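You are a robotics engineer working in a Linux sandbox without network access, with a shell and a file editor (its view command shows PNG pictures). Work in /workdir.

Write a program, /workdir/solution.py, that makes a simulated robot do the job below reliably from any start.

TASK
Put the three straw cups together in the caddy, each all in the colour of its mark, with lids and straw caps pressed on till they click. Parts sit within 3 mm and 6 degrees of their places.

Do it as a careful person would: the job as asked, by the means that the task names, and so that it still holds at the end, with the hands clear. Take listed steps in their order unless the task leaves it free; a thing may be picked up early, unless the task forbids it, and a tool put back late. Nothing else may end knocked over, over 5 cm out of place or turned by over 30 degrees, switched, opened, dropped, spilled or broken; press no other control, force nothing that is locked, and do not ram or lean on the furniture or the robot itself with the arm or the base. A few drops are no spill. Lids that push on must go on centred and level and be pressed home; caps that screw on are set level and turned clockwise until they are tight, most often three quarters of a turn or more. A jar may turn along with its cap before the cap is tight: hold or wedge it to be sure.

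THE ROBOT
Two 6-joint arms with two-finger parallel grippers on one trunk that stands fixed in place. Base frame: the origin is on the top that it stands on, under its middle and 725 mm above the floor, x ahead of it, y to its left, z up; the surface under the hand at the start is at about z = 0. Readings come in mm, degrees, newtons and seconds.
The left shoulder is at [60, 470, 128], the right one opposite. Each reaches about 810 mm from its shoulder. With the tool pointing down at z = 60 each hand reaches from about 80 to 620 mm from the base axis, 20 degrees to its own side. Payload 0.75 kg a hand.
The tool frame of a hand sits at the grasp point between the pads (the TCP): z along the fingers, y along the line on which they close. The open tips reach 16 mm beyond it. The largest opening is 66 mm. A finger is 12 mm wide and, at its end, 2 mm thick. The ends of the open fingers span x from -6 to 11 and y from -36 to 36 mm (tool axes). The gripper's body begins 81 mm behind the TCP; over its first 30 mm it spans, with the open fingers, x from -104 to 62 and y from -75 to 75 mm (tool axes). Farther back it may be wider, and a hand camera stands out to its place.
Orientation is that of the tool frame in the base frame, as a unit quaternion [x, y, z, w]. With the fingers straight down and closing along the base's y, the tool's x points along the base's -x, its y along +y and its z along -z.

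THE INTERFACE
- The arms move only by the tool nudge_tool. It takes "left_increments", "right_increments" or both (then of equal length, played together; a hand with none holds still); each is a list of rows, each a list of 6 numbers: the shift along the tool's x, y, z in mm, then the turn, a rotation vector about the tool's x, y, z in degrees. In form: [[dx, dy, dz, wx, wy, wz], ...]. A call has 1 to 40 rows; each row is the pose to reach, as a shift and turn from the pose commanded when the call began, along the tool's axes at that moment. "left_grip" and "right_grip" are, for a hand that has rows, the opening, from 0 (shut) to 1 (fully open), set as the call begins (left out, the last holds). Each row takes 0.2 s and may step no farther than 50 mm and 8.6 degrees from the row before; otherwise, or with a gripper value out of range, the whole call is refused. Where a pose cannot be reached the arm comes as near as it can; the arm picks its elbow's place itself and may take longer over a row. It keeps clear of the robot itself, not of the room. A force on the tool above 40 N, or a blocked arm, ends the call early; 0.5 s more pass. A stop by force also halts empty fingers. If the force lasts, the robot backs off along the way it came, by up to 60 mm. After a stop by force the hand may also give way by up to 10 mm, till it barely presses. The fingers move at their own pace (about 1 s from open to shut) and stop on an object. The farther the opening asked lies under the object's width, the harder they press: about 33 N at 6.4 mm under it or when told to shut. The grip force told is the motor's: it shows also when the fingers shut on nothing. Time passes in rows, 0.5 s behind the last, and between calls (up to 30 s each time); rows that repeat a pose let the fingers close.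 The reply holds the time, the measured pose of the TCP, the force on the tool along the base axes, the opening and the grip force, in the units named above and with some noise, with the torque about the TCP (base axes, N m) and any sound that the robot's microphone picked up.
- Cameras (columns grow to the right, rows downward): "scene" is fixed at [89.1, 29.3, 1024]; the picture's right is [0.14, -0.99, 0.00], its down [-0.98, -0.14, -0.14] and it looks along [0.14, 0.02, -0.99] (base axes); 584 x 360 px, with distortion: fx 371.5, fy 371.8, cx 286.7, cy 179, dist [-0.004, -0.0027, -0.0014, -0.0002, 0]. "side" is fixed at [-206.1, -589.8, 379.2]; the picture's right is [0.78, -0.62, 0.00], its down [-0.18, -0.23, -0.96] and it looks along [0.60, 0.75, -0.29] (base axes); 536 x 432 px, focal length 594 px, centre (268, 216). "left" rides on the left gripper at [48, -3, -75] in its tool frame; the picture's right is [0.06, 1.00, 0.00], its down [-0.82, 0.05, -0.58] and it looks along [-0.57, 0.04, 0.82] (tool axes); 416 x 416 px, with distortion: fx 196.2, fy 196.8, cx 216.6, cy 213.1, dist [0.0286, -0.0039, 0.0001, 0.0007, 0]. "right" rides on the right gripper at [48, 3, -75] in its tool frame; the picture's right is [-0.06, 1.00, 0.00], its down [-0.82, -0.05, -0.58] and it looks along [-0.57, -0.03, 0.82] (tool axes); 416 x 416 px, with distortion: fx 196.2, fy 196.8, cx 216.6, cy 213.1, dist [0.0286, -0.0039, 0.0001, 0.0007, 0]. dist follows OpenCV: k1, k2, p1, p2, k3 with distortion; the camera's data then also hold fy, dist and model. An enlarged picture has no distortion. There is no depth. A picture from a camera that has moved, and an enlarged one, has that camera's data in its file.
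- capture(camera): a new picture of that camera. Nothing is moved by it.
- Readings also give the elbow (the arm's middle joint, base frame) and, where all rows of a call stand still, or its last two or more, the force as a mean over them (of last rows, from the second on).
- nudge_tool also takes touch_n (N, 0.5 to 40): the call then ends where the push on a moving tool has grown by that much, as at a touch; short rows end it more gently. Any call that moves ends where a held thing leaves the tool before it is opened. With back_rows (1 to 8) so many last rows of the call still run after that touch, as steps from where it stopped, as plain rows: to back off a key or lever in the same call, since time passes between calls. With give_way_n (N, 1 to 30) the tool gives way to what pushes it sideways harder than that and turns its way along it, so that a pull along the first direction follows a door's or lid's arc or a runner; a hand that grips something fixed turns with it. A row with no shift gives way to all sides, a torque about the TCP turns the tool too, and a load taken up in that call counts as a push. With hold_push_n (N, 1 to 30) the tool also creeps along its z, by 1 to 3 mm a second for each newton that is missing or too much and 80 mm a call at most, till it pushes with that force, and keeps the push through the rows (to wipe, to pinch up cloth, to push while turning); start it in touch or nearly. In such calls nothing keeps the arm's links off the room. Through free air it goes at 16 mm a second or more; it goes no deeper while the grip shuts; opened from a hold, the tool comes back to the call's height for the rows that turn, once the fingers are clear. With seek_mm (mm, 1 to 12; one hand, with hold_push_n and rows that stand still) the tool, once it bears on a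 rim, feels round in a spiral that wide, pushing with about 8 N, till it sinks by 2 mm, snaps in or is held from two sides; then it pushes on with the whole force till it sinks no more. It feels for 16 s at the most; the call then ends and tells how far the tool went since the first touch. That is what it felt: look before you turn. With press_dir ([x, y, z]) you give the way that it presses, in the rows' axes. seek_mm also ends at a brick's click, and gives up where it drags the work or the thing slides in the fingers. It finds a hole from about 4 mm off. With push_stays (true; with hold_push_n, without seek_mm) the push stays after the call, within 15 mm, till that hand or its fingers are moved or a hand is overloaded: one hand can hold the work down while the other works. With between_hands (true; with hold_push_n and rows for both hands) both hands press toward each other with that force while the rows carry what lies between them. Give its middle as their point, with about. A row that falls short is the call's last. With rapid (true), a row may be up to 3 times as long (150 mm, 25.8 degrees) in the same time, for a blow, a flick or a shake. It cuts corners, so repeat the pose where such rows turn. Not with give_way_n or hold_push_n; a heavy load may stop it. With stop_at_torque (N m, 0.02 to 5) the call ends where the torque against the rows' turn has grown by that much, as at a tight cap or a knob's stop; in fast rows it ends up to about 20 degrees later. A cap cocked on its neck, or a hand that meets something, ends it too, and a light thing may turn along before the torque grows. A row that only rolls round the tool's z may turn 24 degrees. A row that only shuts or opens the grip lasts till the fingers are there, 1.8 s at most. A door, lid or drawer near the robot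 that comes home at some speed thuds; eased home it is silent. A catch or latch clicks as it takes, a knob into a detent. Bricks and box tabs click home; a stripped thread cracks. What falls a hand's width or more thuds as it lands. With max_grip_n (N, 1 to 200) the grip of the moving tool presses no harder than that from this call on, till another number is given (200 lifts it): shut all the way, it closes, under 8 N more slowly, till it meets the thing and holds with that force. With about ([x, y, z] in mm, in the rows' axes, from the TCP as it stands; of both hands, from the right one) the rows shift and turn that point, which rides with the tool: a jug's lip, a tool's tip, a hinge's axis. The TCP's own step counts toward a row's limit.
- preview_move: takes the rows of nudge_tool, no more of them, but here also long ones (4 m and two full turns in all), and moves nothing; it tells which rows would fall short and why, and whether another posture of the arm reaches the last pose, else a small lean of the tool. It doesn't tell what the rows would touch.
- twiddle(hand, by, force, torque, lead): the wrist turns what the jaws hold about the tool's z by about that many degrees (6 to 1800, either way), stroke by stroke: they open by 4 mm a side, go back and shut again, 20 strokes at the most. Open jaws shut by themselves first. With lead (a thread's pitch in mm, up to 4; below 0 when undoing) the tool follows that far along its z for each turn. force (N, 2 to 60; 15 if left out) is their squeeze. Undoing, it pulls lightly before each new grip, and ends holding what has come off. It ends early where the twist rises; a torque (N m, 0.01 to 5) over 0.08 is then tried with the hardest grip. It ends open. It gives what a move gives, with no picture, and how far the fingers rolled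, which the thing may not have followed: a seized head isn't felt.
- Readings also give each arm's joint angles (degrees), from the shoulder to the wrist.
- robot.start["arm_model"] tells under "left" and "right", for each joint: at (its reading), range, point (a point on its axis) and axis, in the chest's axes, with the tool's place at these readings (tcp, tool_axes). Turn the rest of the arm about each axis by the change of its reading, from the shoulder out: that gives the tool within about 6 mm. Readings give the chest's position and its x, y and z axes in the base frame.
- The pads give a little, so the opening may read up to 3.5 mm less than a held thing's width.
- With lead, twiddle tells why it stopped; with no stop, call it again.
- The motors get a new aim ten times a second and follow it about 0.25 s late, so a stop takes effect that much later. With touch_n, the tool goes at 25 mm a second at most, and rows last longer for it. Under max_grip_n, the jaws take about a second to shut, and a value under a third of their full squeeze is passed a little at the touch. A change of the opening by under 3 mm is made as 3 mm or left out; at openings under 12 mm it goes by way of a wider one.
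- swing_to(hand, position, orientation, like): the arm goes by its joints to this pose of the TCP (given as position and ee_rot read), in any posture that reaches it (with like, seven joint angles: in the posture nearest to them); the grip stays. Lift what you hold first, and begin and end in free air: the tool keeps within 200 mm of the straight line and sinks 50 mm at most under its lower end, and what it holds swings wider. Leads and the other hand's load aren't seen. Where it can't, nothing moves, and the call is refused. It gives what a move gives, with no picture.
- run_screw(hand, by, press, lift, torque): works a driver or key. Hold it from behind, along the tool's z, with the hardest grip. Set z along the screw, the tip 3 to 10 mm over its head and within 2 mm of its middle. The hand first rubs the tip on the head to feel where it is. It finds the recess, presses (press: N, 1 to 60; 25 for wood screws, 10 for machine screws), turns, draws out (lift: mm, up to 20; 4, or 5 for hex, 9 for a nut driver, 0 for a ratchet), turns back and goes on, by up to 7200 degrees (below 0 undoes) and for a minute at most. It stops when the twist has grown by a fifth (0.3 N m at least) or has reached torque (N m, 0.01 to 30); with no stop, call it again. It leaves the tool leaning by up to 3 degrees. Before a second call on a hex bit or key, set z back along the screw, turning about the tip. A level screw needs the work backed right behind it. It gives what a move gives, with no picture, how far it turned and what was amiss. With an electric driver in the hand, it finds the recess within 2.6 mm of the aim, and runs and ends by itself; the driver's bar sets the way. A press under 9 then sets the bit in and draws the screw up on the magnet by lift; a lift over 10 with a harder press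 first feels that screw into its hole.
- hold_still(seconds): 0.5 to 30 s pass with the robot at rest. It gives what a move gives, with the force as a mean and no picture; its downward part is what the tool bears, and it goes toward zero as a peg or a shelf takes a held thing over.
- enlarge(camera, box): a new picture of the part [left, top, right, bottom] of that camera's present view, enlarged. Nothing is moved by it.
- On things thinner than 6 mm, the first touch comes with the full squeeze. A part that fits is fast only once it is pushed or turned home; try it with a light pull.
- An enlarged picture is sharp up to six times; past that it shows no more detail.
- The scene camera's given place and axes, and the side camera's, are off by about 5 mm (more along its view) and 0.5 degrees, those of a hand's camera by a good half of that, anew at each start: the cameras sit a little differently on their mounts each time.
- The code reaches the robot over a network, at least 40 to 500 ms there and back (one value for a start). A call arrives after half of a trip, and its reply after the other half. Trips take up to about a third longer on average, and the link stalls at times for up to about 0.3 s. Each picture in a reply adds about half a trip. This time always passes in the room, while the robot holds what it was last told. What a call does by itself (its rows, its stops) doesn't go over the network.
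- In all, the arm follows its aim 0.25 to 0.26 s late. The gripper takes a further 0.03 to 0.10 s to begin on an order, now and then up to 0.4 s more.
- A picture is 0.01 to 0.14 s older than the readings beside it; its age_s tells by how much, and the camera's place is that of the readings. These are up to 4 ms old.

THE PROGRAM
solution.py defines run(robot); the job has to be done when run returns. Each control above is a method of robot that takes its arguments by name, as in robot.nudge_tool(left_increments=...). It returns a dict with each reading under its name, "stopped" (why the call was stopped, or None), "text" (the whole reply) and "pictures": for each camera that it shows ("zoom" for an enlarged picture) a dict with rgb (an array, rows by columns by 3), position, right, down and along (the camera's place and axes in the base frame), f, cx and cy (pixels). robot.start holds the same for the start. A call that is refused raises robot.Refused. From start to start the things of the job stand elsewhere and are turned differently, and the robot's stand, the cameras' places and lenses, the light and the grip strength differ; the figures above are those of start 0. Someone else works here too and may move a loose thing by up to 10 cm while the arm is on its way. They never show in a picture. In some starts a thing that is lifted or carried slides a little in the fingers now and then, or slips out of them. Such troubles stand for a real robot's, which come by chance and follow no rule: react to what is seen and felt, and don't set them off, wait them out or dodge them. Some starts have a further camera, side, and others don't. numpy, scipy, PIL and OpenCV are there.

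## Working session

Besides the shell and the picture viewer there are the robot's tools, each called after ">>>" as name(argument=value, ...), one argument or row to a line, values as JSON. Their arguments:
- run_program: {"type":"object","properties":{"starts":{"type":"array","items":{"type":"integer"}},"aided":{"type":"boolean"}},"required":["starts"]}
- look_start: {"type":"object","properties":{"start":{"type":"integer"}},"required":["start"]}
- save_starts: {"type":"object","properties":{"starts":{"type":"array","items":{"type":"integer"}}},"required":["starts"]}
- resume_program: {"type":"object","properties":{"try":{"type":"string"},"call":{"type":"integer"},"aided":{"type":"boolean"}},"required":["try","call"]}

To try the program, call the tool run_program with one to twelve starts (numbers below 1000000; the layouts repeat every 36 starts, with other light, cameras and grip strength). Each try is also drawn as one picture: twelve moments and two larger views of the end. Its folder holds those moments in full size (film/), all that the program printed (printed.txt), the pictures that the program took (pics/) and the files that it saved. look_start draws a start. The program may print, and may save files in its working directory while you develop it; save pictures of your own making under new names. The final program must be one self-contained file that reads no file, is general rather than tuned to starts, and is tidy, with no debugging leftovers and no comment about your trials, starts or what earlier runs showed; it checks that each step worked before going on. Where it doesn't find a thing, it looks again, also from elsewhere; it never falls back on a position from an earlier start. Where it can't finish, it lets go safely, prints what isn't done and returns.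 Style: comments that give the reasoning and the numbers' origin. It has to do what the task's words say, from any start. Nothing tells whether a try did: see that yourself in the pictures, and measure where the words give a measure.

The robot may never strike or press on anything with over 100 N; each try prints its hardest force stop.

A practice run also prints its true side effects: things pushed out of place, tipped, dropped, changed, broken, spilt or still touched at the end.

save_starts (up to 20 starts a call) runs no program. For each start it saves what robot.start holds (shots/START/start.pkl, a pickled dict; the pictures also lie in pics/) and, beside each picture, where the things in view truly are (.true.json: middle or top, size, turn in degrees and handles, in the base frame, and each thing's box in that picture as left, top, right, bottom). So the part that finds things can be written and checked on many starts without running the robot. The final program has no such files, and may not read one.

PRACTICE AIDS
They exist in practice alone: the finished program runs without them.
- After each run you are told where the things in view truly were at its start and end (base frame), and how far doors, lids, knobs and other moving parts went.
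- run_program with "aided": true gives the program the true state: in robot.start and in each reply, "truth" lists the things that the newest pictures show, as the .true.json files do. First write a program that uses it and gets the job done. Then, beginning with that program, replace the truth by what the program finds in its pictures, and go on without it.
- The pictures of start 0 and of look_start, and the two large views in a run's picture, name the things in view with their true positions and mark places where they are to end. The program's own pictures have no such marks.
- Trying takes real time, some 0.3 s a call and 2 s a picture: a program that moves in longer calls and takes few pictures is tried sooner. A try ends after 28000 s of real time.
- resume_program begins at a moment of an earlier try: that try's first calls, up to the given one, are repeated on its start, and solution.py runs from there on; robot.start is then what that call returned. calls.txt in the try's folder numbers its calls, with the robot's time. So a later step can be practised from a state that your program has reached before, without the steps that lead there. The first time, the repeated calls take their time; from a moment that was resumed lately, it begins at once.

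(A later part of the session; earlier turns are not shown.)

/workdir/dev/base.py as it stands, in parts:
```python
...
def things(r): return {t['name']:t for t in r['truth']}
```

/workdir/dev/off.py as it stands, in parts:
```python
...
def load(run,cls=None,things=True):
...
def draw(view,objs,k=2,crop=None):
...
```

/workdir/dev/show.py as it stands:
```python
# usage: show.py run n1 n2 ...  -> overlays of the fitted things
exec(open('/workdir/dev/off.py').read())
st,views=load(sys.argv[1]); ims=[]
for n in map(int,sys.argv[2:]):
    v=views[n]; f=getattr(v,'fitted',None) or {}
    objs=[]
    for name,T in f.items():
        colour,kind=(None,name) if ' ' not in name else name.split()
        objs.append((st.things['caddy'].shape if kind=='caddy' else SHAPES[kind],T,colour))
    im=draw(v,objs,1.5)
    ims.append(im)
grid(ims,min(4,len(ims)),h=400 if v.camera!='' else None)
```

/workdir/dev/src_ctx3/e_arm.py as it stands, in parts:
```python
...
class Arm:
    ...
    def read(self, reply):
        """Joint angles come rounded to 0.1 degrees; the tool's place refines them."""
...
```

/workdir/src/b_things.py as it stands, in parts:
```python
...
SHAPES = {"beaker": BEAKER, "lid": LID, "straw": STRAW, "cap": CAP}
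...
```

```bash
cd /workdir && tail -qn1 runs/014_*/dbg.txt; awk '/views \[/{v=$0; sub(/ *views /,"",v); next} /sight|in hand|seated/{print v, $0; next} !/step |settle|lower|^view |press/{print}' runs/014_start1/dbg.txt | tr -s ' ' | cut -c1-170 | sed -n '12,175p'
```

```text
end 613 883.00 79.03 987.33
end 536 1035.50 67.05 1076.96
end 640 1003.90 99.25 1087.05
 found yellow cap 0.57 [548.69 127.93 8.5 ] [-0.05 1. 0. ]
 found yellow cap 0.74 [ 71.56 -147.83 8.5 ] [-0.61 -0.79 0. ]
caddy [357.01 -84.57 16.1 ] match 0.96 seen 3575
green beaker [405.76 130.84 43.78] match 0.80 seen 744
purple beaker [247.59 -19.79 43.66] match 0.79 seen 988
yellow beaker [216.27 196.02 43.94] match 0.84 seen 602
green lid [ 91.26 -48.59 10.48] match 0.83 seen 351
purple lid [180.77 111.33 10.54] match 0.97 seen 387
yellow lid [ 247.66 -148.11 10.75] match 0.83 seen 569
green straw [ 255.92 -269.04 74.98] match 0.83 seen 445
purple straw [ 157.34 -250.19 74.99] match 0.81 seen 195
yellow straw [ 206.52 -259.46 75.03] match 0.81 seen 322
green cap [ 250.74 -354.44 8.39] match 0.81 seen 297
purple cap [ 314.65 -288.14 8.5 ] match 0.90 seen 623
holder [ 207.16 -259.74 16. ] match 0.00 seen 0
yellow cap [ 71.65 -147.71 8.48] match 0.75 seen 387
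leaflets [(array([501., 6.]), 3), (array([ 513., -714.]), -2), (array([0., 0.]), 0), (array([0., 0.]), 0)]
left [ 0.43 0.34 -0.32 -3.24 2.47 1.6 ] [ 1.74 -0.81 -0.7 ] [-0.03 -0.28 -0.04] [ 1.15 1.26 -1.82] [ 0.18 -0.04 -0.13]
right [ 0.1 0.06 0.57 0.84 -0.94 0.23] [1.06 1.44 1.64] [-0.14 -0.66 0.01] [-1.64 1.57 -1.72] [ 0.09 -0.15 -0.05]
scene [-5.76 -4.97 14. ] [ 0.23 -0.37 0.3 ]
== survey call 47 t 89.7 cpu 23 wall 94
 bring green beaker left 1.00 15 False
 glance (green straw False 0.55 71 0.66) (purple straw False 0.51 70 0.67)
[28] sight green beaker 0.63 0.99 [-1.86 0.21 0.91]
[29] sight green beaker 0.57 0.98 [0.38 0.16 0.3 ]
 gripped 57.70
[30] in hand green beaker 0.48 0.53 46 0.98 [-0.01 0.36 -0.94 0.05 0.5 -0.01] None
 own doubt 0.26
[31, 32] in hand green beaker 0.49 0.54 48 0.96 [ 1.32 -1.01 -0.04 -0.38 -0.45 0.05] (0.94 162 [-0.5 -0.42 0.42])
 offset 0.86 15.11 0.44
[33, 34] in hand green beaker 0.54 0.57 52 0.94 [-0.79 0.55 0.07 0.18 0.2 0.04] (0.91 154 [-0.59 0.47 -0. ])
 offset 1.57 6.53 0.41
[35, 36] in hand green beaker 0.59 0.63 57 0.95 [-0.02 0.55 -0. 0.12 0.03 0.01] (0.92 150 [-0.13 0.38 0.04])
 offset 0.57 4.12 0.93
[37, 38] seated 0.81 0.86 (0.89 0.80 0.03) None
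== green beaker call 79 t 138.7 cpu 28 wall 137
 bring purple beaker right 1.00 15 False
 glance (green straw False 0.54 71 0.67) (purple straw False 0.49 70 0.66)
[40] sight purple beaker 0.70 1.00 [-0.42 -0.3 0.93]
[41] sight purple beaker 0.55 1.00 [0.1 0.46 0.09]
 gripped 57.40
[42] in hand purple beaker 0.53 0.56 48 0.99 [-0.37 0.42 0.35 0.51 0.43 0.02] None
 own doubt 0.18
[43, 44] in hand purple beaker 0.76 0.82 110 0.94 [ 0.47 -1.37 0.27 0.31 -0.25 0.16] (0.83 169 [ 1.01 -0.66 0.05])
 offset 1.47 13.26 0.13
[45, 46] in hand purple beaker 0.83 0.87 116 0.92 [ 0.12 0.36 -0.09 0.02 -0.07 -0.04] (0.82 165 [0.03 0.11 0.17])
 offset 0.64 3.55 0.62
[47, 48] seated 0.84 0.79 (0.36 0.89 0.02) None
== purple beaker call 105 t 177.1 cpu 30 wall 167
 bring yellow beaker right 1.63 45 False
 glance (green straw False 0.56 71 0.70) (purple straw False 0.57 70 0.71)
[50] sight yellow beaker 0.92 1.00 [ 1.01 -1.49 0.48]
[51] sight yellow beaker 0.00 0.28 [0.66 0.85 0.05]
!! TROUBLE the yellow beaker is not where it was
[51] sight caddy 0.96 False [-0.13 0.63 0.03]
[51] sight yellow beaker 0.00 0.06 [0. 0. 0.]
[51] sight green lid 0.93 1.00 [ 0.32 -0.18 -0. ]
[51] sight purple lid 0.99 1.00 [ 0.15 0.07 -0.12]
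[51] sight yellow lid 0.96 1.00 [ 0.04 -0.04 -0.03]
[51] sight green straw 0.85 0.97 [ 1.15 -1.1 -0.02]
[51] sight purple straw 0.80 0.99 [ 0.87 -0.74 -0. ]
[51] sight yellow straw 0.79 1.00 [ 1.65 -2.21 -0.01]
[51] sight green cap 0.90 1.00 [-0.09 -0.33 -0. ]
[51] sight purple cap 0.86 1.00 [-0.04 -0.07 -0.01]
[51] sight yellow cap 0.88 1.00 [ 0.91 -0.59 -0.01]
[51] sight yellow beaker 0.00 0.00 [0. 0. 0.]
 found yellow beaker 0.86 [276.66 223.5 43.9 ] [ 0. -0. 1.]
== stock call 125 t 200.1 cpu 32 wall 188
 bring yellow beaker right 1.79 45 False
 glance (green straw False 0.57 71 0.70) (purple straw False 0.51 70 0.67)
[62] sight yellow beaker 0.96 1.00 [ 0.41 -1.94 0.87]
[63] sight yellow beaker 0.89 1.00 [-0.27 -0.71 -0.74]
 gripped 56.10
[64] in hand yellow beaker 0.83 0.90 75 1.00 [ 1.52 0.37 4.32 -0.79 -0.2 0.23] None
 own doubt 0.18
[65, 66] in hand yellow beaker 0.73 0.70 109 0.98 [-0.59 0.04 -0.37 0.66 0.77 0.07] (0.73 90 [ 0.82 -0.5 -0.42])
 offset 4.44 12.70 1.43
[67, 68] in hand yellow beaker 0.71 0.68 106 0.94 [-0.47 -0.2 -0.28 0.03 0.24 -0.02] (0.74 99 [ 0.07 -0.23 -0.11])
 offset 1.01 3.28 0.49
[69, 70] seated 0.87 0.75 (0.25 0.99 0.01) None
== yellow beaker call 150 t 238.6 cpu 33 wall 222
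 bring yellow lid right 1.00 15 False
 glance (green straw False 0.56 71 0.67) (purple straw False 0.52 70 0.68)
[72] sight yellow lid 0.92 1.00 [-0.11 1.02 1.16]
[73] sight yellow lid 0.87 0.90 [-0.72 0.18 0.26]
 gripped 17.40
[74] in hand yellow lid 0.65 0.74 20 1.00 [ 1.23 -0.47 -0.6 -0.18 -0.39 0.01] None
 own doubt 1.68
 watch 0.33 (280 28 15 290)
[75, 76, 77] in hand yellow lid 0.62 0.36 22 0.83 [-3.88 -1.13 -2.36 -0.73 17.08 -0.16] (0.54 51 [-0.22 0.37 0.66])
!! TROUBLE the yellow lid was not seen in the hand
[75, 76, 77] sight caddy 0.95 False [-0.26 0.21 0.03]
[75, 76, 77] sight green lid 0.93 1.00 [ 0. -0. -0.]
[75, 76, 77] sight purple lid 0.99 1.00 [-0.02 0.01 -0.11]
[75, 76, 77] sight green straw 0.86 0.98 [ 0.86 -0.95 -0.02]
[75, 76, 77] sight purple straw 0.80 1.00 [ 0.68 -0.83 -0. ]
[75, 76, 77] sight yellow straw 0.81 1.00 [ 1.68 -1.9 -0.01]
[75, 76, 77] sight green cap 0.90 1.00 [-0.02 0.02 -0. ]
[75, 76, 77] sight purple cap 0.87 1.00 [-0. -0.01 -0.01]
[75, 76, 77] sight yellow cap 0.86 1.00 [-0.13 0.09 -0.01]
== stock call 179 t 278.1 cpu 38 wall 264
 bring yellow lid right 0.65 15 False
 own doubt 1.66
 watch 0.33 (300 12 15 290)
[87, 88, 89] in hand yellow lid 0.62 0.26 24 0.83 [-4.34 -0.59 -1.41 -0.09 17.56 -0.24] (0.57 55 [ 0.43 -0.2 -0.31])
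!! TROUBLE the yellow lid was not seen in the hand
[87, 88, 89] sight caddy 0.96 False [-0.01 -0.01 0.03]
[87, 88, 89] sight green lid 0.93 1.00 [ 0. 0. -0.]
[87, 88, 89] sight purple lid 0.99 1.00 [-0.02 0. -0.09]
[87, 88, 89] sight green straw 0.87 0.98 [ 0.86 -0.92 -0.02]
[87, 88, 89] sight purple straw 0.83 1.00 [ 0.6 -0.9 -0. ]
[87, 88, 89] sight yellow straw 0.84 1.00 [ 1.89 -2.25 -0.01]
[87, 88, 89] sight green cap 0.91 1.00 [ 0.04 -0.03 -0. ]
[87, 88, 89] sight purple cap 0.86 1.00 [ 0.02 0. -0.01]
[87, 88, 89] sight yellow cap 0.88 1.00 [ 0.07 -0.05 -0.01]
== stock call 198 t 301.6 cpu 39 wall 294
[99] in hand yellow lid 0.75 0.86 24 0.91 [-0.35 -0.78 0.38 -0.5 0.43 -0.17] None
[100] sight yellow lid 0.90 0.99 [0.48 0.6 0.85]
== yellow lid call 207 t 321.2 cpu 40 wall 313
 bring purple lid right 1.02 15 False
 glance (green straw False 0.59 71 0.71)
[102] sight purple lid 0.90 1.00 [-0.12 -1.45 1.37]
[103] sight purple lid 0.89 1.00 [-0.15 0.33 -0.05]
 gripped 17.40
[104] in hand purple lid 0.75 0.86 24 1.00 [ 1.59 1.3 0.32 0.25 -1.07 -0.05] None
 own doubt 1.95
 watch 0.31 (280 12 15 290)
[105, 106, 107] in hand purple lid 0.50 0.83 64 0.97 [ 0.87 0.21 -0.11 0.04 0.03 0.07] (0.77 74 [ 0.57 -0.06 -0.43])
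 offset 1.49 12.07 0.95
[108, 109, 110] in hand purple lid 0.50 0.79 45 0.96 [0.24 0.21 0.11 0.37 0.07 0.04] (0.77 56 [ 0.48 0.22 -0.1 ])
 offset 0.87 4.78 0.55
[111, 112, 113] in hand purple lid 0.47 0.81 34 0.97 [-0.12 -0.2 -0.24 -0.56 -0.01 -0.02] (0.75 45 [-0.53 -0.41 -0.78])
 entered 0.46 3.08 0.08
 >> 234 355.60 nudge_tool ['heard: snap']
[114, 115, 116] seated 0.94 0.78 (0.08 1.24 0.01) None
== purple lid call 241 t 362.4 cpu 44 wall 360
 bring green lid right 1.22 15 False
 glance (green straw False 0.26 35 0.25)
!! TROUBLE not where it was: green straw
[114, 115, 116] sight caddy 0.95 False [-0.02 -0.01 0.03]
[114, 115, 116] sight green lid 0.93 1.00 [-0.04 -0. -0. ]
[114, 115, 116] sight yellow lid 0.96 1.00 [ 0.33 0.12 -0.01]
[114, 115, 116] sight green straw 0.89 0.99 [ 0.64 -0.72 -0.02]
[114, 115, 116] sight purple straw 0.83 1.00 [ 0.65 -0.85 -0. ]
[114, 115, 116] sight yellow straw 0.82 1.00 [ 1.69 -2.17 -0.01]
[114, 115, 116] sight green cap 0.90 1.00 [-0.01 0.02 -0. ]
[114, 115, 116] sight purple cap 0.85 1.00 [-0.01 -0.01 -0.01]
[114, 115, 116] sight yellow cap 0.88 1.00 [-0.02 0.01 -0.01]
== stock call 255 t 375.3 cpu 46 wall 375
 bring green lid right 1.22 15 False
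 glance (green straw False 0.60 71 0.70) (purple straw False 0.55 70 0.69)
[128] sight green lid 0.91 1.00 [0.6 0.14 0.42]
[129] sight green lid 0.89 1.00 [ 0.08 -0.46 -0.05]
 gripped 17.40
[130] in hand green lid 0.75 0.86 24 1.00 [ 0.02 1.9 -0.26 0.5 0.08 -0.05] None
 own doubt 1.72
 watch 0.31 (260 12 45 210)
[131, 132, 133] in hand green lid 0.50 0.64 49 0.61 [ 1.36 0.22 -0.29 0.42 -0.21 0.03] (0.60 58 [ 0.37 -1.3 0.75])
 offset 2.52 14.09 0.52
[134, 135, 136] in hand green lid 0.43 0.54 30 0.50 [ 0.52 0.17 0.31 0.79 -0.15 -0.05] (0.53 43 [ 0.27 0.12 -0.43])
!! TROUBLE the green lid was not seen in the hand
[134, 135, 136] sight caddy 0.95 False [-0.03 0.05 0.03]
[134, 135, 136] sight yellow lid 0.96 1.00 [-0.01 0. -0. ]
[134, 135, 136] sight green straw 0.91 0.99 [ 0.7 -0.7 -0.02]
```

```bash
cd /workdir && python3 dev/show.py 014_start1 74 75 76 77 131 134 135 136 29 30 50 51
```

```text
(no output)
```

View /workdir/dev/m.png

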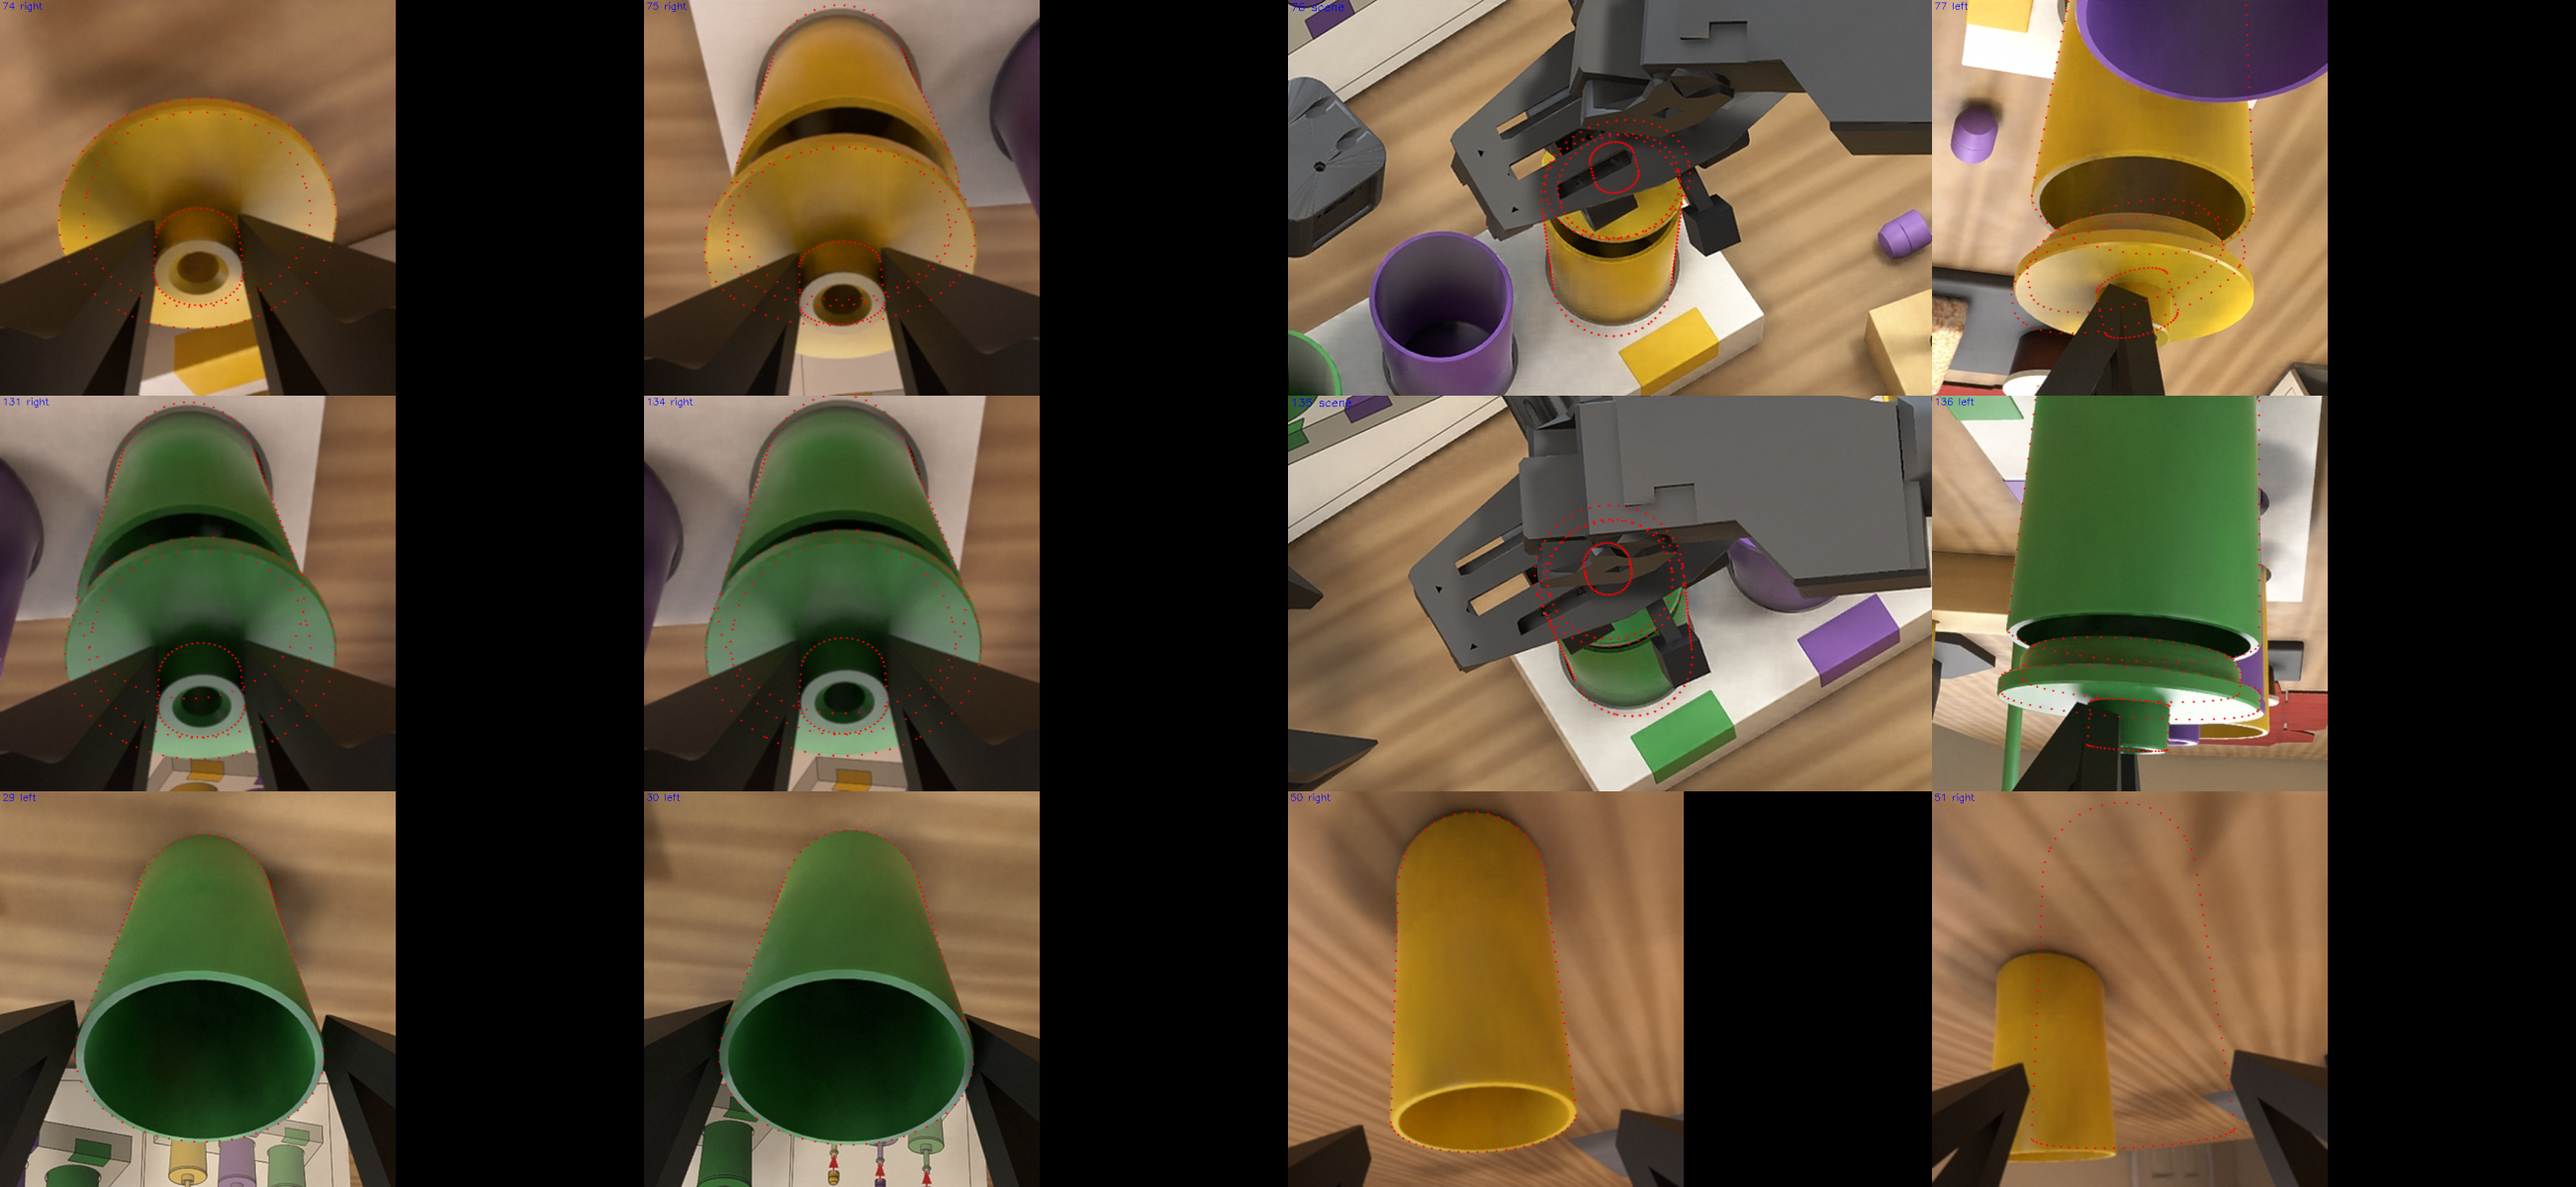

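```bash
cd /workdir && cat > dev/brief.sh <<'EOF'
#!/bin/sh
# brief.sh RUN : the log without controller lines and without routine stock sights
awk '/views \[/{v=$0; sub(/ *views /,"",v); next} /sight|in hand|seated/{ if (v!="" || $4<0.5) print v, $0; v=""; next} !/step |settle|lower|^view |press|own doubt/{print}' /workdir/runs/$1*/dbg.txt | tr -s ' ' | cut -c1-170
EOF
chmod +x dev/brief.sh; dev/brief.sh 014_start1 | grep -B7 -A1 "TROUBLE the yellow lid is not where"; echo ======; dev/brief.sh 014_start2 | grep -B4 TROUBLE; dev/brief.sh 014_start2 | grep "==\|bring\|lean\|seated"; echo =====; dev/brief.sh 014_start7 | grep -B6 -A4 "TROUBLE the"
```

```text
[213] in hand yellow lid 0.70 0.81 22 0.89 [ 0.06 0.32 -0.5 -0.19 -1.28 0.06] None
[214] sight yellow lid 0.90 0.96 [-1.08 -0.39 0.66]
== yellow lid call 425 t 609.3 cpu 61 wall 661
 bring yellow lid right 1.00 15 False
 glance
[216] sight yellow lid 0.90 0.96 [0.41 0.08 0.24]
[217] sight yellow lid 0.87 0.49 [-0.04 -0.2 0.21]
!! TROUBLE the yellow lid is not where it was
== stock call 443 t 625.8 cpu 62 wall 680
======
[45] sight yellow beaker 0.93 1.00 [0.16 0.35 0.01]
 gripped 57.40
[46] in hand yellow beaker 0.85 0.92 80 1.00 [-0.35 -1.4 0.56 -0.42 -0.04 -0.08] None
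[47, 48] in hand yellow beaker 0.42 0.39 38 0.93 [-0.31 0.08 -2.05 0.24 -0.72 0.04] (0.85 118 [0.52 0.21 0.99])
!! TROUBLE the yellow beaker was not seen in the hand
--
 offset 7.59 2.90 4.51
[65, 66] in hand yellow beaker 0.44 0.55 58 0.94 [-6.61 3.11 0.77 2.01 4.33 0.07] (0.89 105 [-0.06 -0.45 0.03])
 offset 7.89 4.97 4.88
[67, 68] in hand yellow beaker 0.42 0.39 37 0.92 [ 7.54 -3.46 0.06 -2.44 -5.05 0.05] (0.81 110 [0.13 0.48 0.24])
!! TROUBLE the yellow beaker was not seen in the hand
== survey call 47 t 108.2 cpu 19 wall 101
 bring purple cap right 4.04 180 [ 109.9 -150. 8.5]
== purple cap call 66 t 158.7 cpu 27 wall 140
 bring green beaker left 1.00 15 False
[41, 42] seated 0.78 0.86 (1.86 0.41 0.03) None
== green beaker call 89 t 205.7 cpu 30 wall 176
 bring yellow beaker right 1.00 15 False
== stock call 120 t 251.9 cpu 33 wall 224
 bring yellow beaker right 0.65 15 False
== stock call 149 t 292.8 cpu 36 wall 270
== yellow beaker call 157 t 320.5 cpu 37 wall 288
 bring purple beaker left 1.78 30 False
[93, 94] seated 0.87 0.84 (0.28 0.35 0.01) None
== purple beaker call 187 t 376.9 cpu 39 wall 338
 bring yellow beaker right 1.00 15 False
[103, 104] seated 0.87 0.81 (0.57 0.86 0.01) None
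== yellow beaker call 212 t 428.3 cpu 40 wall 379
 bring purple lid right 1.00 15 False
[118, 119, 120] seated 0.84 0.66 (0.12 0.94 0.01) None
== purple lid call 243 t 480.9 cpu 45 wall 435
 bring green lid right 1.09 15 False
[134, 135, 136] seated 0.77 0.79 (0.10 0.02 0.01) None
== green lid call 278 t 545.2 cpu 48 wall 502
 bring yellow lid left 2.03 42 False
[150, 151, 152] seated 0.89 0.66 (0.36 1.42 0.01) None
== yellow lid call 314 t 610.0 cpu 49 wall 581
 bring purple straw right 1.02 65 False
[163, 164, 165] seated 0.91 0.75 (0.17 -0.54 0.01) None
== purple straw call 348 t 682.5 cpu 53 wall 663
 bring yellow straw right 1.01 65 False
[176, 177, 178] seated 0.81 0.64 (0.69 -0.14 0.01) None
== yellow straw call 378 t 742.7 cpu 56 wall 726
 bring green straw right 1.00 65 False
[189, 190, 191] seated 0.86 0.82 (0.51 -0.40 0.02) None
== green straw call 408 t 812.5 cpu 58 wall 812
 bring purple cap right 1.00 80 False
 lean [-0.62 0.22 0. ] -0.12
[208, 209, 210] seated 0.97 0.87 (0.10 -0.00 0.01) [-0.28 0.01 0. ]
== purple cap call 447 t 880.5 cpu 61 wall 889
 bring green cap right 1.33 80 False
 lean [-1.31 -0.53 0. ] -0.27
[227, 228, 229] seated 0.89 0.85 (0.13 -0.07 0.01) [-0.3 -0.1 0. ]
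== green cap call 482 t 945.2 cpu 64 wall 971
 bring yellow cap right 1.76 70 False
 lean [ 1.19 -0.41 0. ] -0.42
[246, 247, 248] seated 0.87 0.77 (0.05 0.06 0.01) [ 0.51 0.66 -0. ]
== yellow cap call 521 t 1021.4 cpu 66 wall 1057
 lean green cap [-0.68 0.1 0. ]
 lean purple cap [ 0.05 0.77 -0. ]
 lean yellow cap [ 1.44 0.85 -0. ]
== stock call 536 t 1035.5 cpu 67 wall 1077
=====
 glance
[95] sight yellow lid 0.88 1.00 [ 1.02 -1.6 1. ]
[96] sight yellow lid 0.75 0.75 [ 0.81 -0.73 -0.02]
 gripped 17.20
[97] in hand yellow lid 0.78 0.88 28 0.82 [-0.33 -0.29 -0.29 0.27 0.15 -0.07] None
 >> 226 399.40 nudge_tool ['stopped in row 17 (left hand): the held thing left the tool; the commanded pose is now the measured one']
!! TROUBLE the left arm was stopped: stopped in row 17 (left hand): the held thing left the tool; the commanded pose is now the measured one
 sight purple cap 0.11 0.33 [ 4.94 6.37 -0. ]
 sight yellow straw 0.47 1.00 [ 1.02 -2.63 -0.01]
 sight yellow lid 0.00 0.77 [0. 0. 0.]
 found yellow lid 0.96 [266.27 -46.26 10.51] [ 0. -0. 1.]
--
== stock call 238 t 407.0 cpu 54 wall 399
 bring yellow lid right 1.04 15 False
 glance
[107] sight yellow lid 0.79 0.97 [ 0.24 -0.47 3.32]
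[108] sight yellow lid 0.59 0.74 [0.42 0.56 0.51]
 gripped 0.00
!! TROUBLE the yellow lid is not between the fingers
 sight green straw 0.46 0.64 [-0.6 -4.86 -0.01]
 sight yellow straw 0.47 1.00 [-0.13 -2.3 0. ]
 sight yellow lid 0.00 0.79 [0. 0. 0.]
 found yellow lid 0.96 [262.78 -45.55 10.51] [ 0. -0. 1.]
== stock call 263 t 442.5 cpu 55 wall 426
 bring yellow lid right 1.02 15 False
 glance (green straw False 0.50 70 0.68) (purple straw False 0.56 70 0.70)
[118] sight yellow lid 0.75 0.97 [ 0.51 -0.25 3.3 ]
[119] sight yellow lid 0.56 0.98 [ 0.21 0.75 -0.79]
 gripped 0.00
!! TROUBLE the yellow lid is not between the fingers
 sight green straw 0.45 0.54 [-0.53 -3.93 -0.01]
 sight yellow straw 0.47 0.95 [-0.18 -2.97 0.01]
 sight yellow lid 0.00 0.79 [0. 0. 0.]
 >> 307 547.70 nudge_tool ['heard: thud']
```

```bash
cd /workdir && cat > dev/show.py <<'EOF'
# usage: show.py run n1 n2 ...  -> overlays of the fitted things ('5a' draws all things)
exec(open('/workdir/dev/off.py').read())
st,views=load(sys.argv[1]); ims=[]
for a in sys.argv[2:]:
    v=views[int(a.rstrip('an'))]; f=v.things if a[-1]=='a' else {} if a[-1]=='n' else getattr(v,'fitted',None) or {}
    objs=[]
    for name,T in f.items():
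        if name=='holder': continue
        colour,kind=(None,name) if ' ' not in name else name.split()
        objs.append((st.things['caddy'].shape if kind=='caddy' else SHAPES[kind],T,colour))
    im=draw(v,objs,1.5); ims.append(cv2.resize(im,(int(im.shape[1]*380/im.shape[0]),380),interpolation=cv2.INTER_AREA))
rows=[[]]
for im in ims:
    if sum(i.shape[1] for i in rows[-1])+im.shape[1]>1620: rows.append([])
    rows[-1].append(im)
rows=[np.hstack(r) for r in rows]; W=max(r.shape[1] for r in rows)
cv2.imwrite('/workdir/dev/m.png',np.vstack([np.pad(r,((0,0),(0,W-r.shape[1]),(0,0))) for r in rows]))
EOF
python3 dev/show.py 014_start2 47 48 65; cp dev/m.png dev/m2.png;  python3 dev/show.py 014_start7 97 107 108 118 119; python3 -c "
import cv2,numpy as np
a,b=cv2.imread('/workdir/dev/m2.png'),cv2.imread('/workdir/dev/m.png');W=max(a.shape[1],b.shape[1])
cv2.imwrite('/workdir/dev/m.png',np.vstack([np.pad(r,((0,0),(0,W-r.shape[1]),(0,0))) for r in (a,b)]))"; dev/brief.sh 014_start7 | grep -A32 "== stock call 263" | tail -22
```

```text
 found yellow lid 0.46 [ 96.8 -168.03 10.5 ] [ 0. -0. 1.]
== stock call 315 t 565.1 cpu 59 wall 532
 bring yellow lid right 1.00 15 False
 glance (green straw False 0.43 70 0.64) (purple straw False 0.49 70 0.67)
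[141] sight yellow lid 0.92 1.00 [-3.79 3.63 0.42]
[142] sight yellow lid 0.76 0.89 [1.47 1.37 0.06]
 gripped 17.20
[143] in hand yellow lid 0.75 0.86 24 1.00 [ 1.8 0.56 -0.15 0.25 0.37 0. ] None
 watch 0.34 (260 28 15 290)
[144, 145, 146] in hand yellow lid 0.56 0.80 47 0.88 [ 0.13 -0.14 -0.11 -0.28 -0.54 -0.01] (0.66 63 [-0.11 1.98 -0.88])
 offset 1.74 16.67 1.28
[147, 148, 149] in hand yellow lid 0.59 0.73 30 0.90 [-0.01 -0.16 -0.48 0.33 -0.13 -0.2 ] (0.72 61 [0.28 0.44 0.88])
 offset 1.52 1.35 0.30
[150, 151, 152] in hand yellow lid 0.62 0.74 32 0.90 [ 0.06 -0.18 0.07 -0.1 -0.3 -0.01] (0.64 54 [-0.24 -0.2 0.27])
 offset 0.53 4.63 0.62
[153, 154, 155] in hand yellow lid 0.44 0.60 22 0.87 [ 0.62 0. -0.27 -0.4 -0.42 0.01] (0.66 48 [ 0.12 0.79 -0.2 ])
 entered 0.77 3.86 0.20
 >> 352 618.50 nudge_tool ['heard: snap']
[156, 157, 158] seated 0.88 0.70 (0.09 0.85 0.01) None
== yellow lid call 359 t 625.3 cpu 62 wall 607
 bring purple straw right 1.00 65 False
 glance (green straw False 0.45 70 0.65) (purple straw False 0.50 70 0.67)
```

View /workdir/dev/m.png

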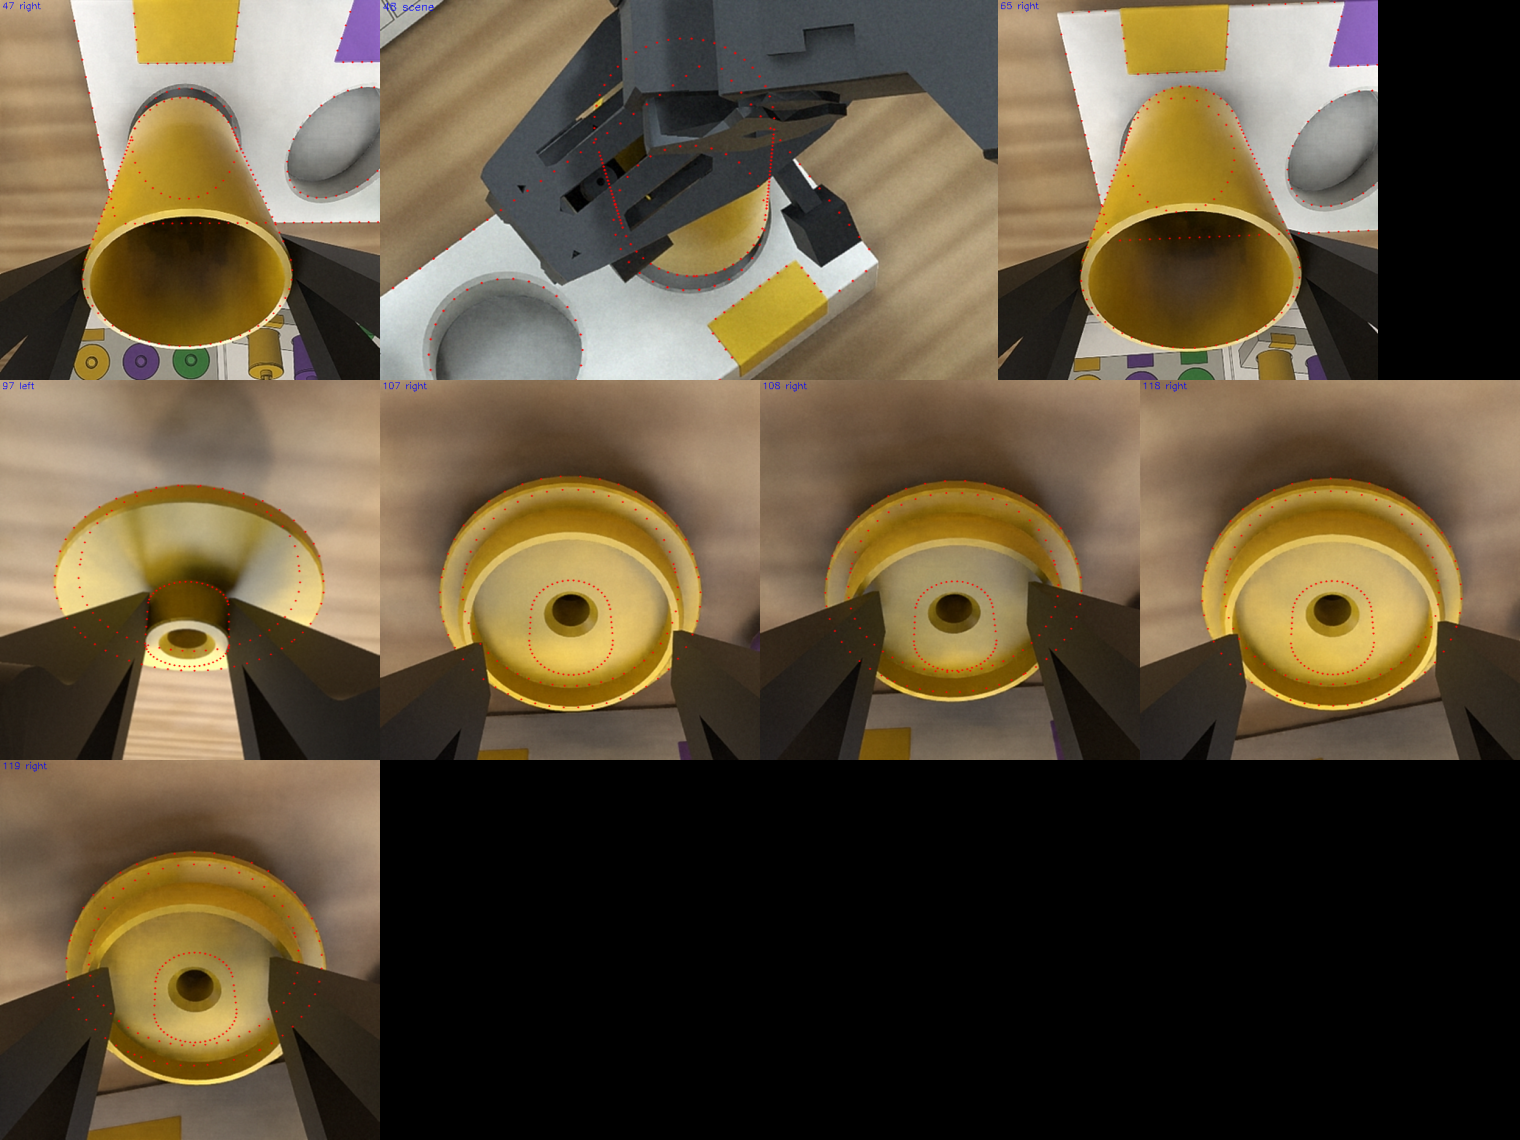

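```bash
cd /workdir && grep -A45 "== stock call 263" runs/014_start7/dbg.txt | grep -v "views" | cut -c1-150; sed -n '278,312p' runs/014_start7/calls.txt | cut -c1-150; python3 dev/show.py 014_start7 129a 130a 131a 132a 133a 134a 135a 136a 137a 138a 139a
```

```text
== stock call 263 t 442.5 cpu 55 wall 426
  bring yellow lid right 1.02 15 False
  glance (green straw False 0.50 70 0.68) (purple straw False 0.56 70 0.70)
    sight yellow lid 0.75 0.97 [ 0.51 -0.25  3.3 ]
        step [-0.68  0.17  0.    0.36  0.23 -0.54] [ 0.31  0.43  0.09 -0.25  0.02  0.54]
        step [-0.46  0.36  0.49  0.05 -1.31 -0.56] [ 0.36 -0.44 -0.11  0.13  0.66  0.23]
    sight yellow lid 0.56 0.98 [ 0.21  0.75 -0.79]
      settle [ 3.4   0.36 -5.8 ] [ 0.1  -0.13  0.14]
        step [-0.35  0.67  0.11 -0.26 -0.97 -0.1 ] [ 0.38 -0.18  0.26 -0.34 -0.47  0.5 ]
      settle [ 1.97 -1.6  -0.51] [-0.39  0.36 -0.16]
        step [-0.37  0.    0.    0.25  0.11 -0.44] [ 0.36 -0.   -0.01 -0.26 -0.02  0.43]
      settle [ 1.88 -1.29 -0.6 ] [-0.3   0.36 -0.13]
        step [-0.36  0.05  0.    0.26  0.   -0.43] [ 0.28 -0.05  0.01 -0.15 -0.1   0.32]
      settle [ 1.57 -1.4  -0.51] [-0.4   0.27 -0.13]
        step [-0.28  0.05  0.    0.16  0.13 -0.33] [ 0.26  0.11 -0.24 -0.06  0.04  0.33]
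      settle [ 1.38 -1.87 -0.33] [-0.36  0.19 -0.01]
        step [-0.26  0.    0.    0.12  0.24 -0.38] [ 0.21  0.02 -0.01 -0.12 -0.08  0.4 ]
      settle [ 1.1  -1.17 -0.23] [-0.2   0.17  0.1 ]
    gripped 0.00
!! TROUBLE the yellow lid is not between the fingers
    sight caddy 0.97 False [-0.    0.    0.02]
    sight green straw 0.45 0.54 [-0.53 -3.93 -0.01]
    sight purple straw 0.57 0.65 [ 1.52 -2.51 -0.01]
    sight green cap 0.98 1.00 [-0.01  0.02  0.  ]
    sight yellow cap 0.93 1.00 [ 0.   -0.01 -0.02]
    sight yellow straw 0.47 0.95 [-0.18 -2.97  0.01]
    sight purple cap 0.78 1.00 [ 0.    0.04 -0.03]
    sight yellow lid 0.00 0.79 [0. 0. 0.]
   >> 307 547.70 nudge_tool ['heard: thud']
  found yellow lid 0.46 [  96.8  -168.03   10.5 ] [ 0. -0.  1.]
== stock call 315 t 565.1 cpu 59 wall 532
  bring yellow lid right 1.00 15 False
  glance (green straw False 0.43 70 0.64) (purple straw False 0.49 70 0.67)
    sight yellow lid 0.92 1.00 [-3.79  3.63  0.42]
        step [-0.    0.51  0.   -0.24 -1.45  0.41] [ 0.19  0.64 -0.   -0.35 -0.4   0.58]
        step [-1.03  0.71  0.2  -0.13 -1.27 -0.56] [ 0.69  0.44  0.05 -0.43 -0.19  0.62]
    sight yellow lid 0.76 0.89 [1.47 1.37 0.06]
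      settle [4.45 1.2  1.28] [ 0.11  0.25 -0.41]
        step [-0.96  0.   -0.36  0.26  0.2  -0.74] [ 0.15  0.07 -0.05 -0.46 -0.25  0.78]
      settle [-0.02 -1.44 -0.07] [-0.28  0.35  0.29]
        step [-0.13  0.   -0.05  0.48  0.37 -0.78] [ 0.23  0.01  0.03 -0.28 -0.35  0.69]
      settle [ 0.98 -1.34  0.03] [-0.24  0.21  0.25]
278 473.5 s nudge_tool
279 476.8 s nudge_tool
280 480.7 s nudge_tool
281 480.9 s enlarge
282 481.1 s enlarge
283 481.4 s enlarge
284 481.7 s enlarge
285 481.9 s enlarge
286 482.2 s enlarge
287 482.5 s enlarge
288 482.7 s enlarge
289 487.4 s nudge_tool
290 487.6 s capture
291 494.0 s nudge_tool
292 494.2 s capture
293 501.0 s nudge_tool
294 505.5 s nudge_tool
295 505.7 s capture
296 511.1 s nudge_tool
297 511.3 s capture
298 515.5 s nudge_tool
299 515.7 s capture
300 521.7 s nudge_tool
301 521.9 s capture
302 527.7 s nudge_tool
303 531.8 s nudge_tool
304 532.0 s capture
305 539.0 s nudge_tool
306 539.1 s capture
307 547.7 s nudge_tool
308 551.6 s nudge_tool
309 551.8 s capture
310 555.7 s nudge_tool
311 555.9 s capture
312 560.1 s nudge_tool
```

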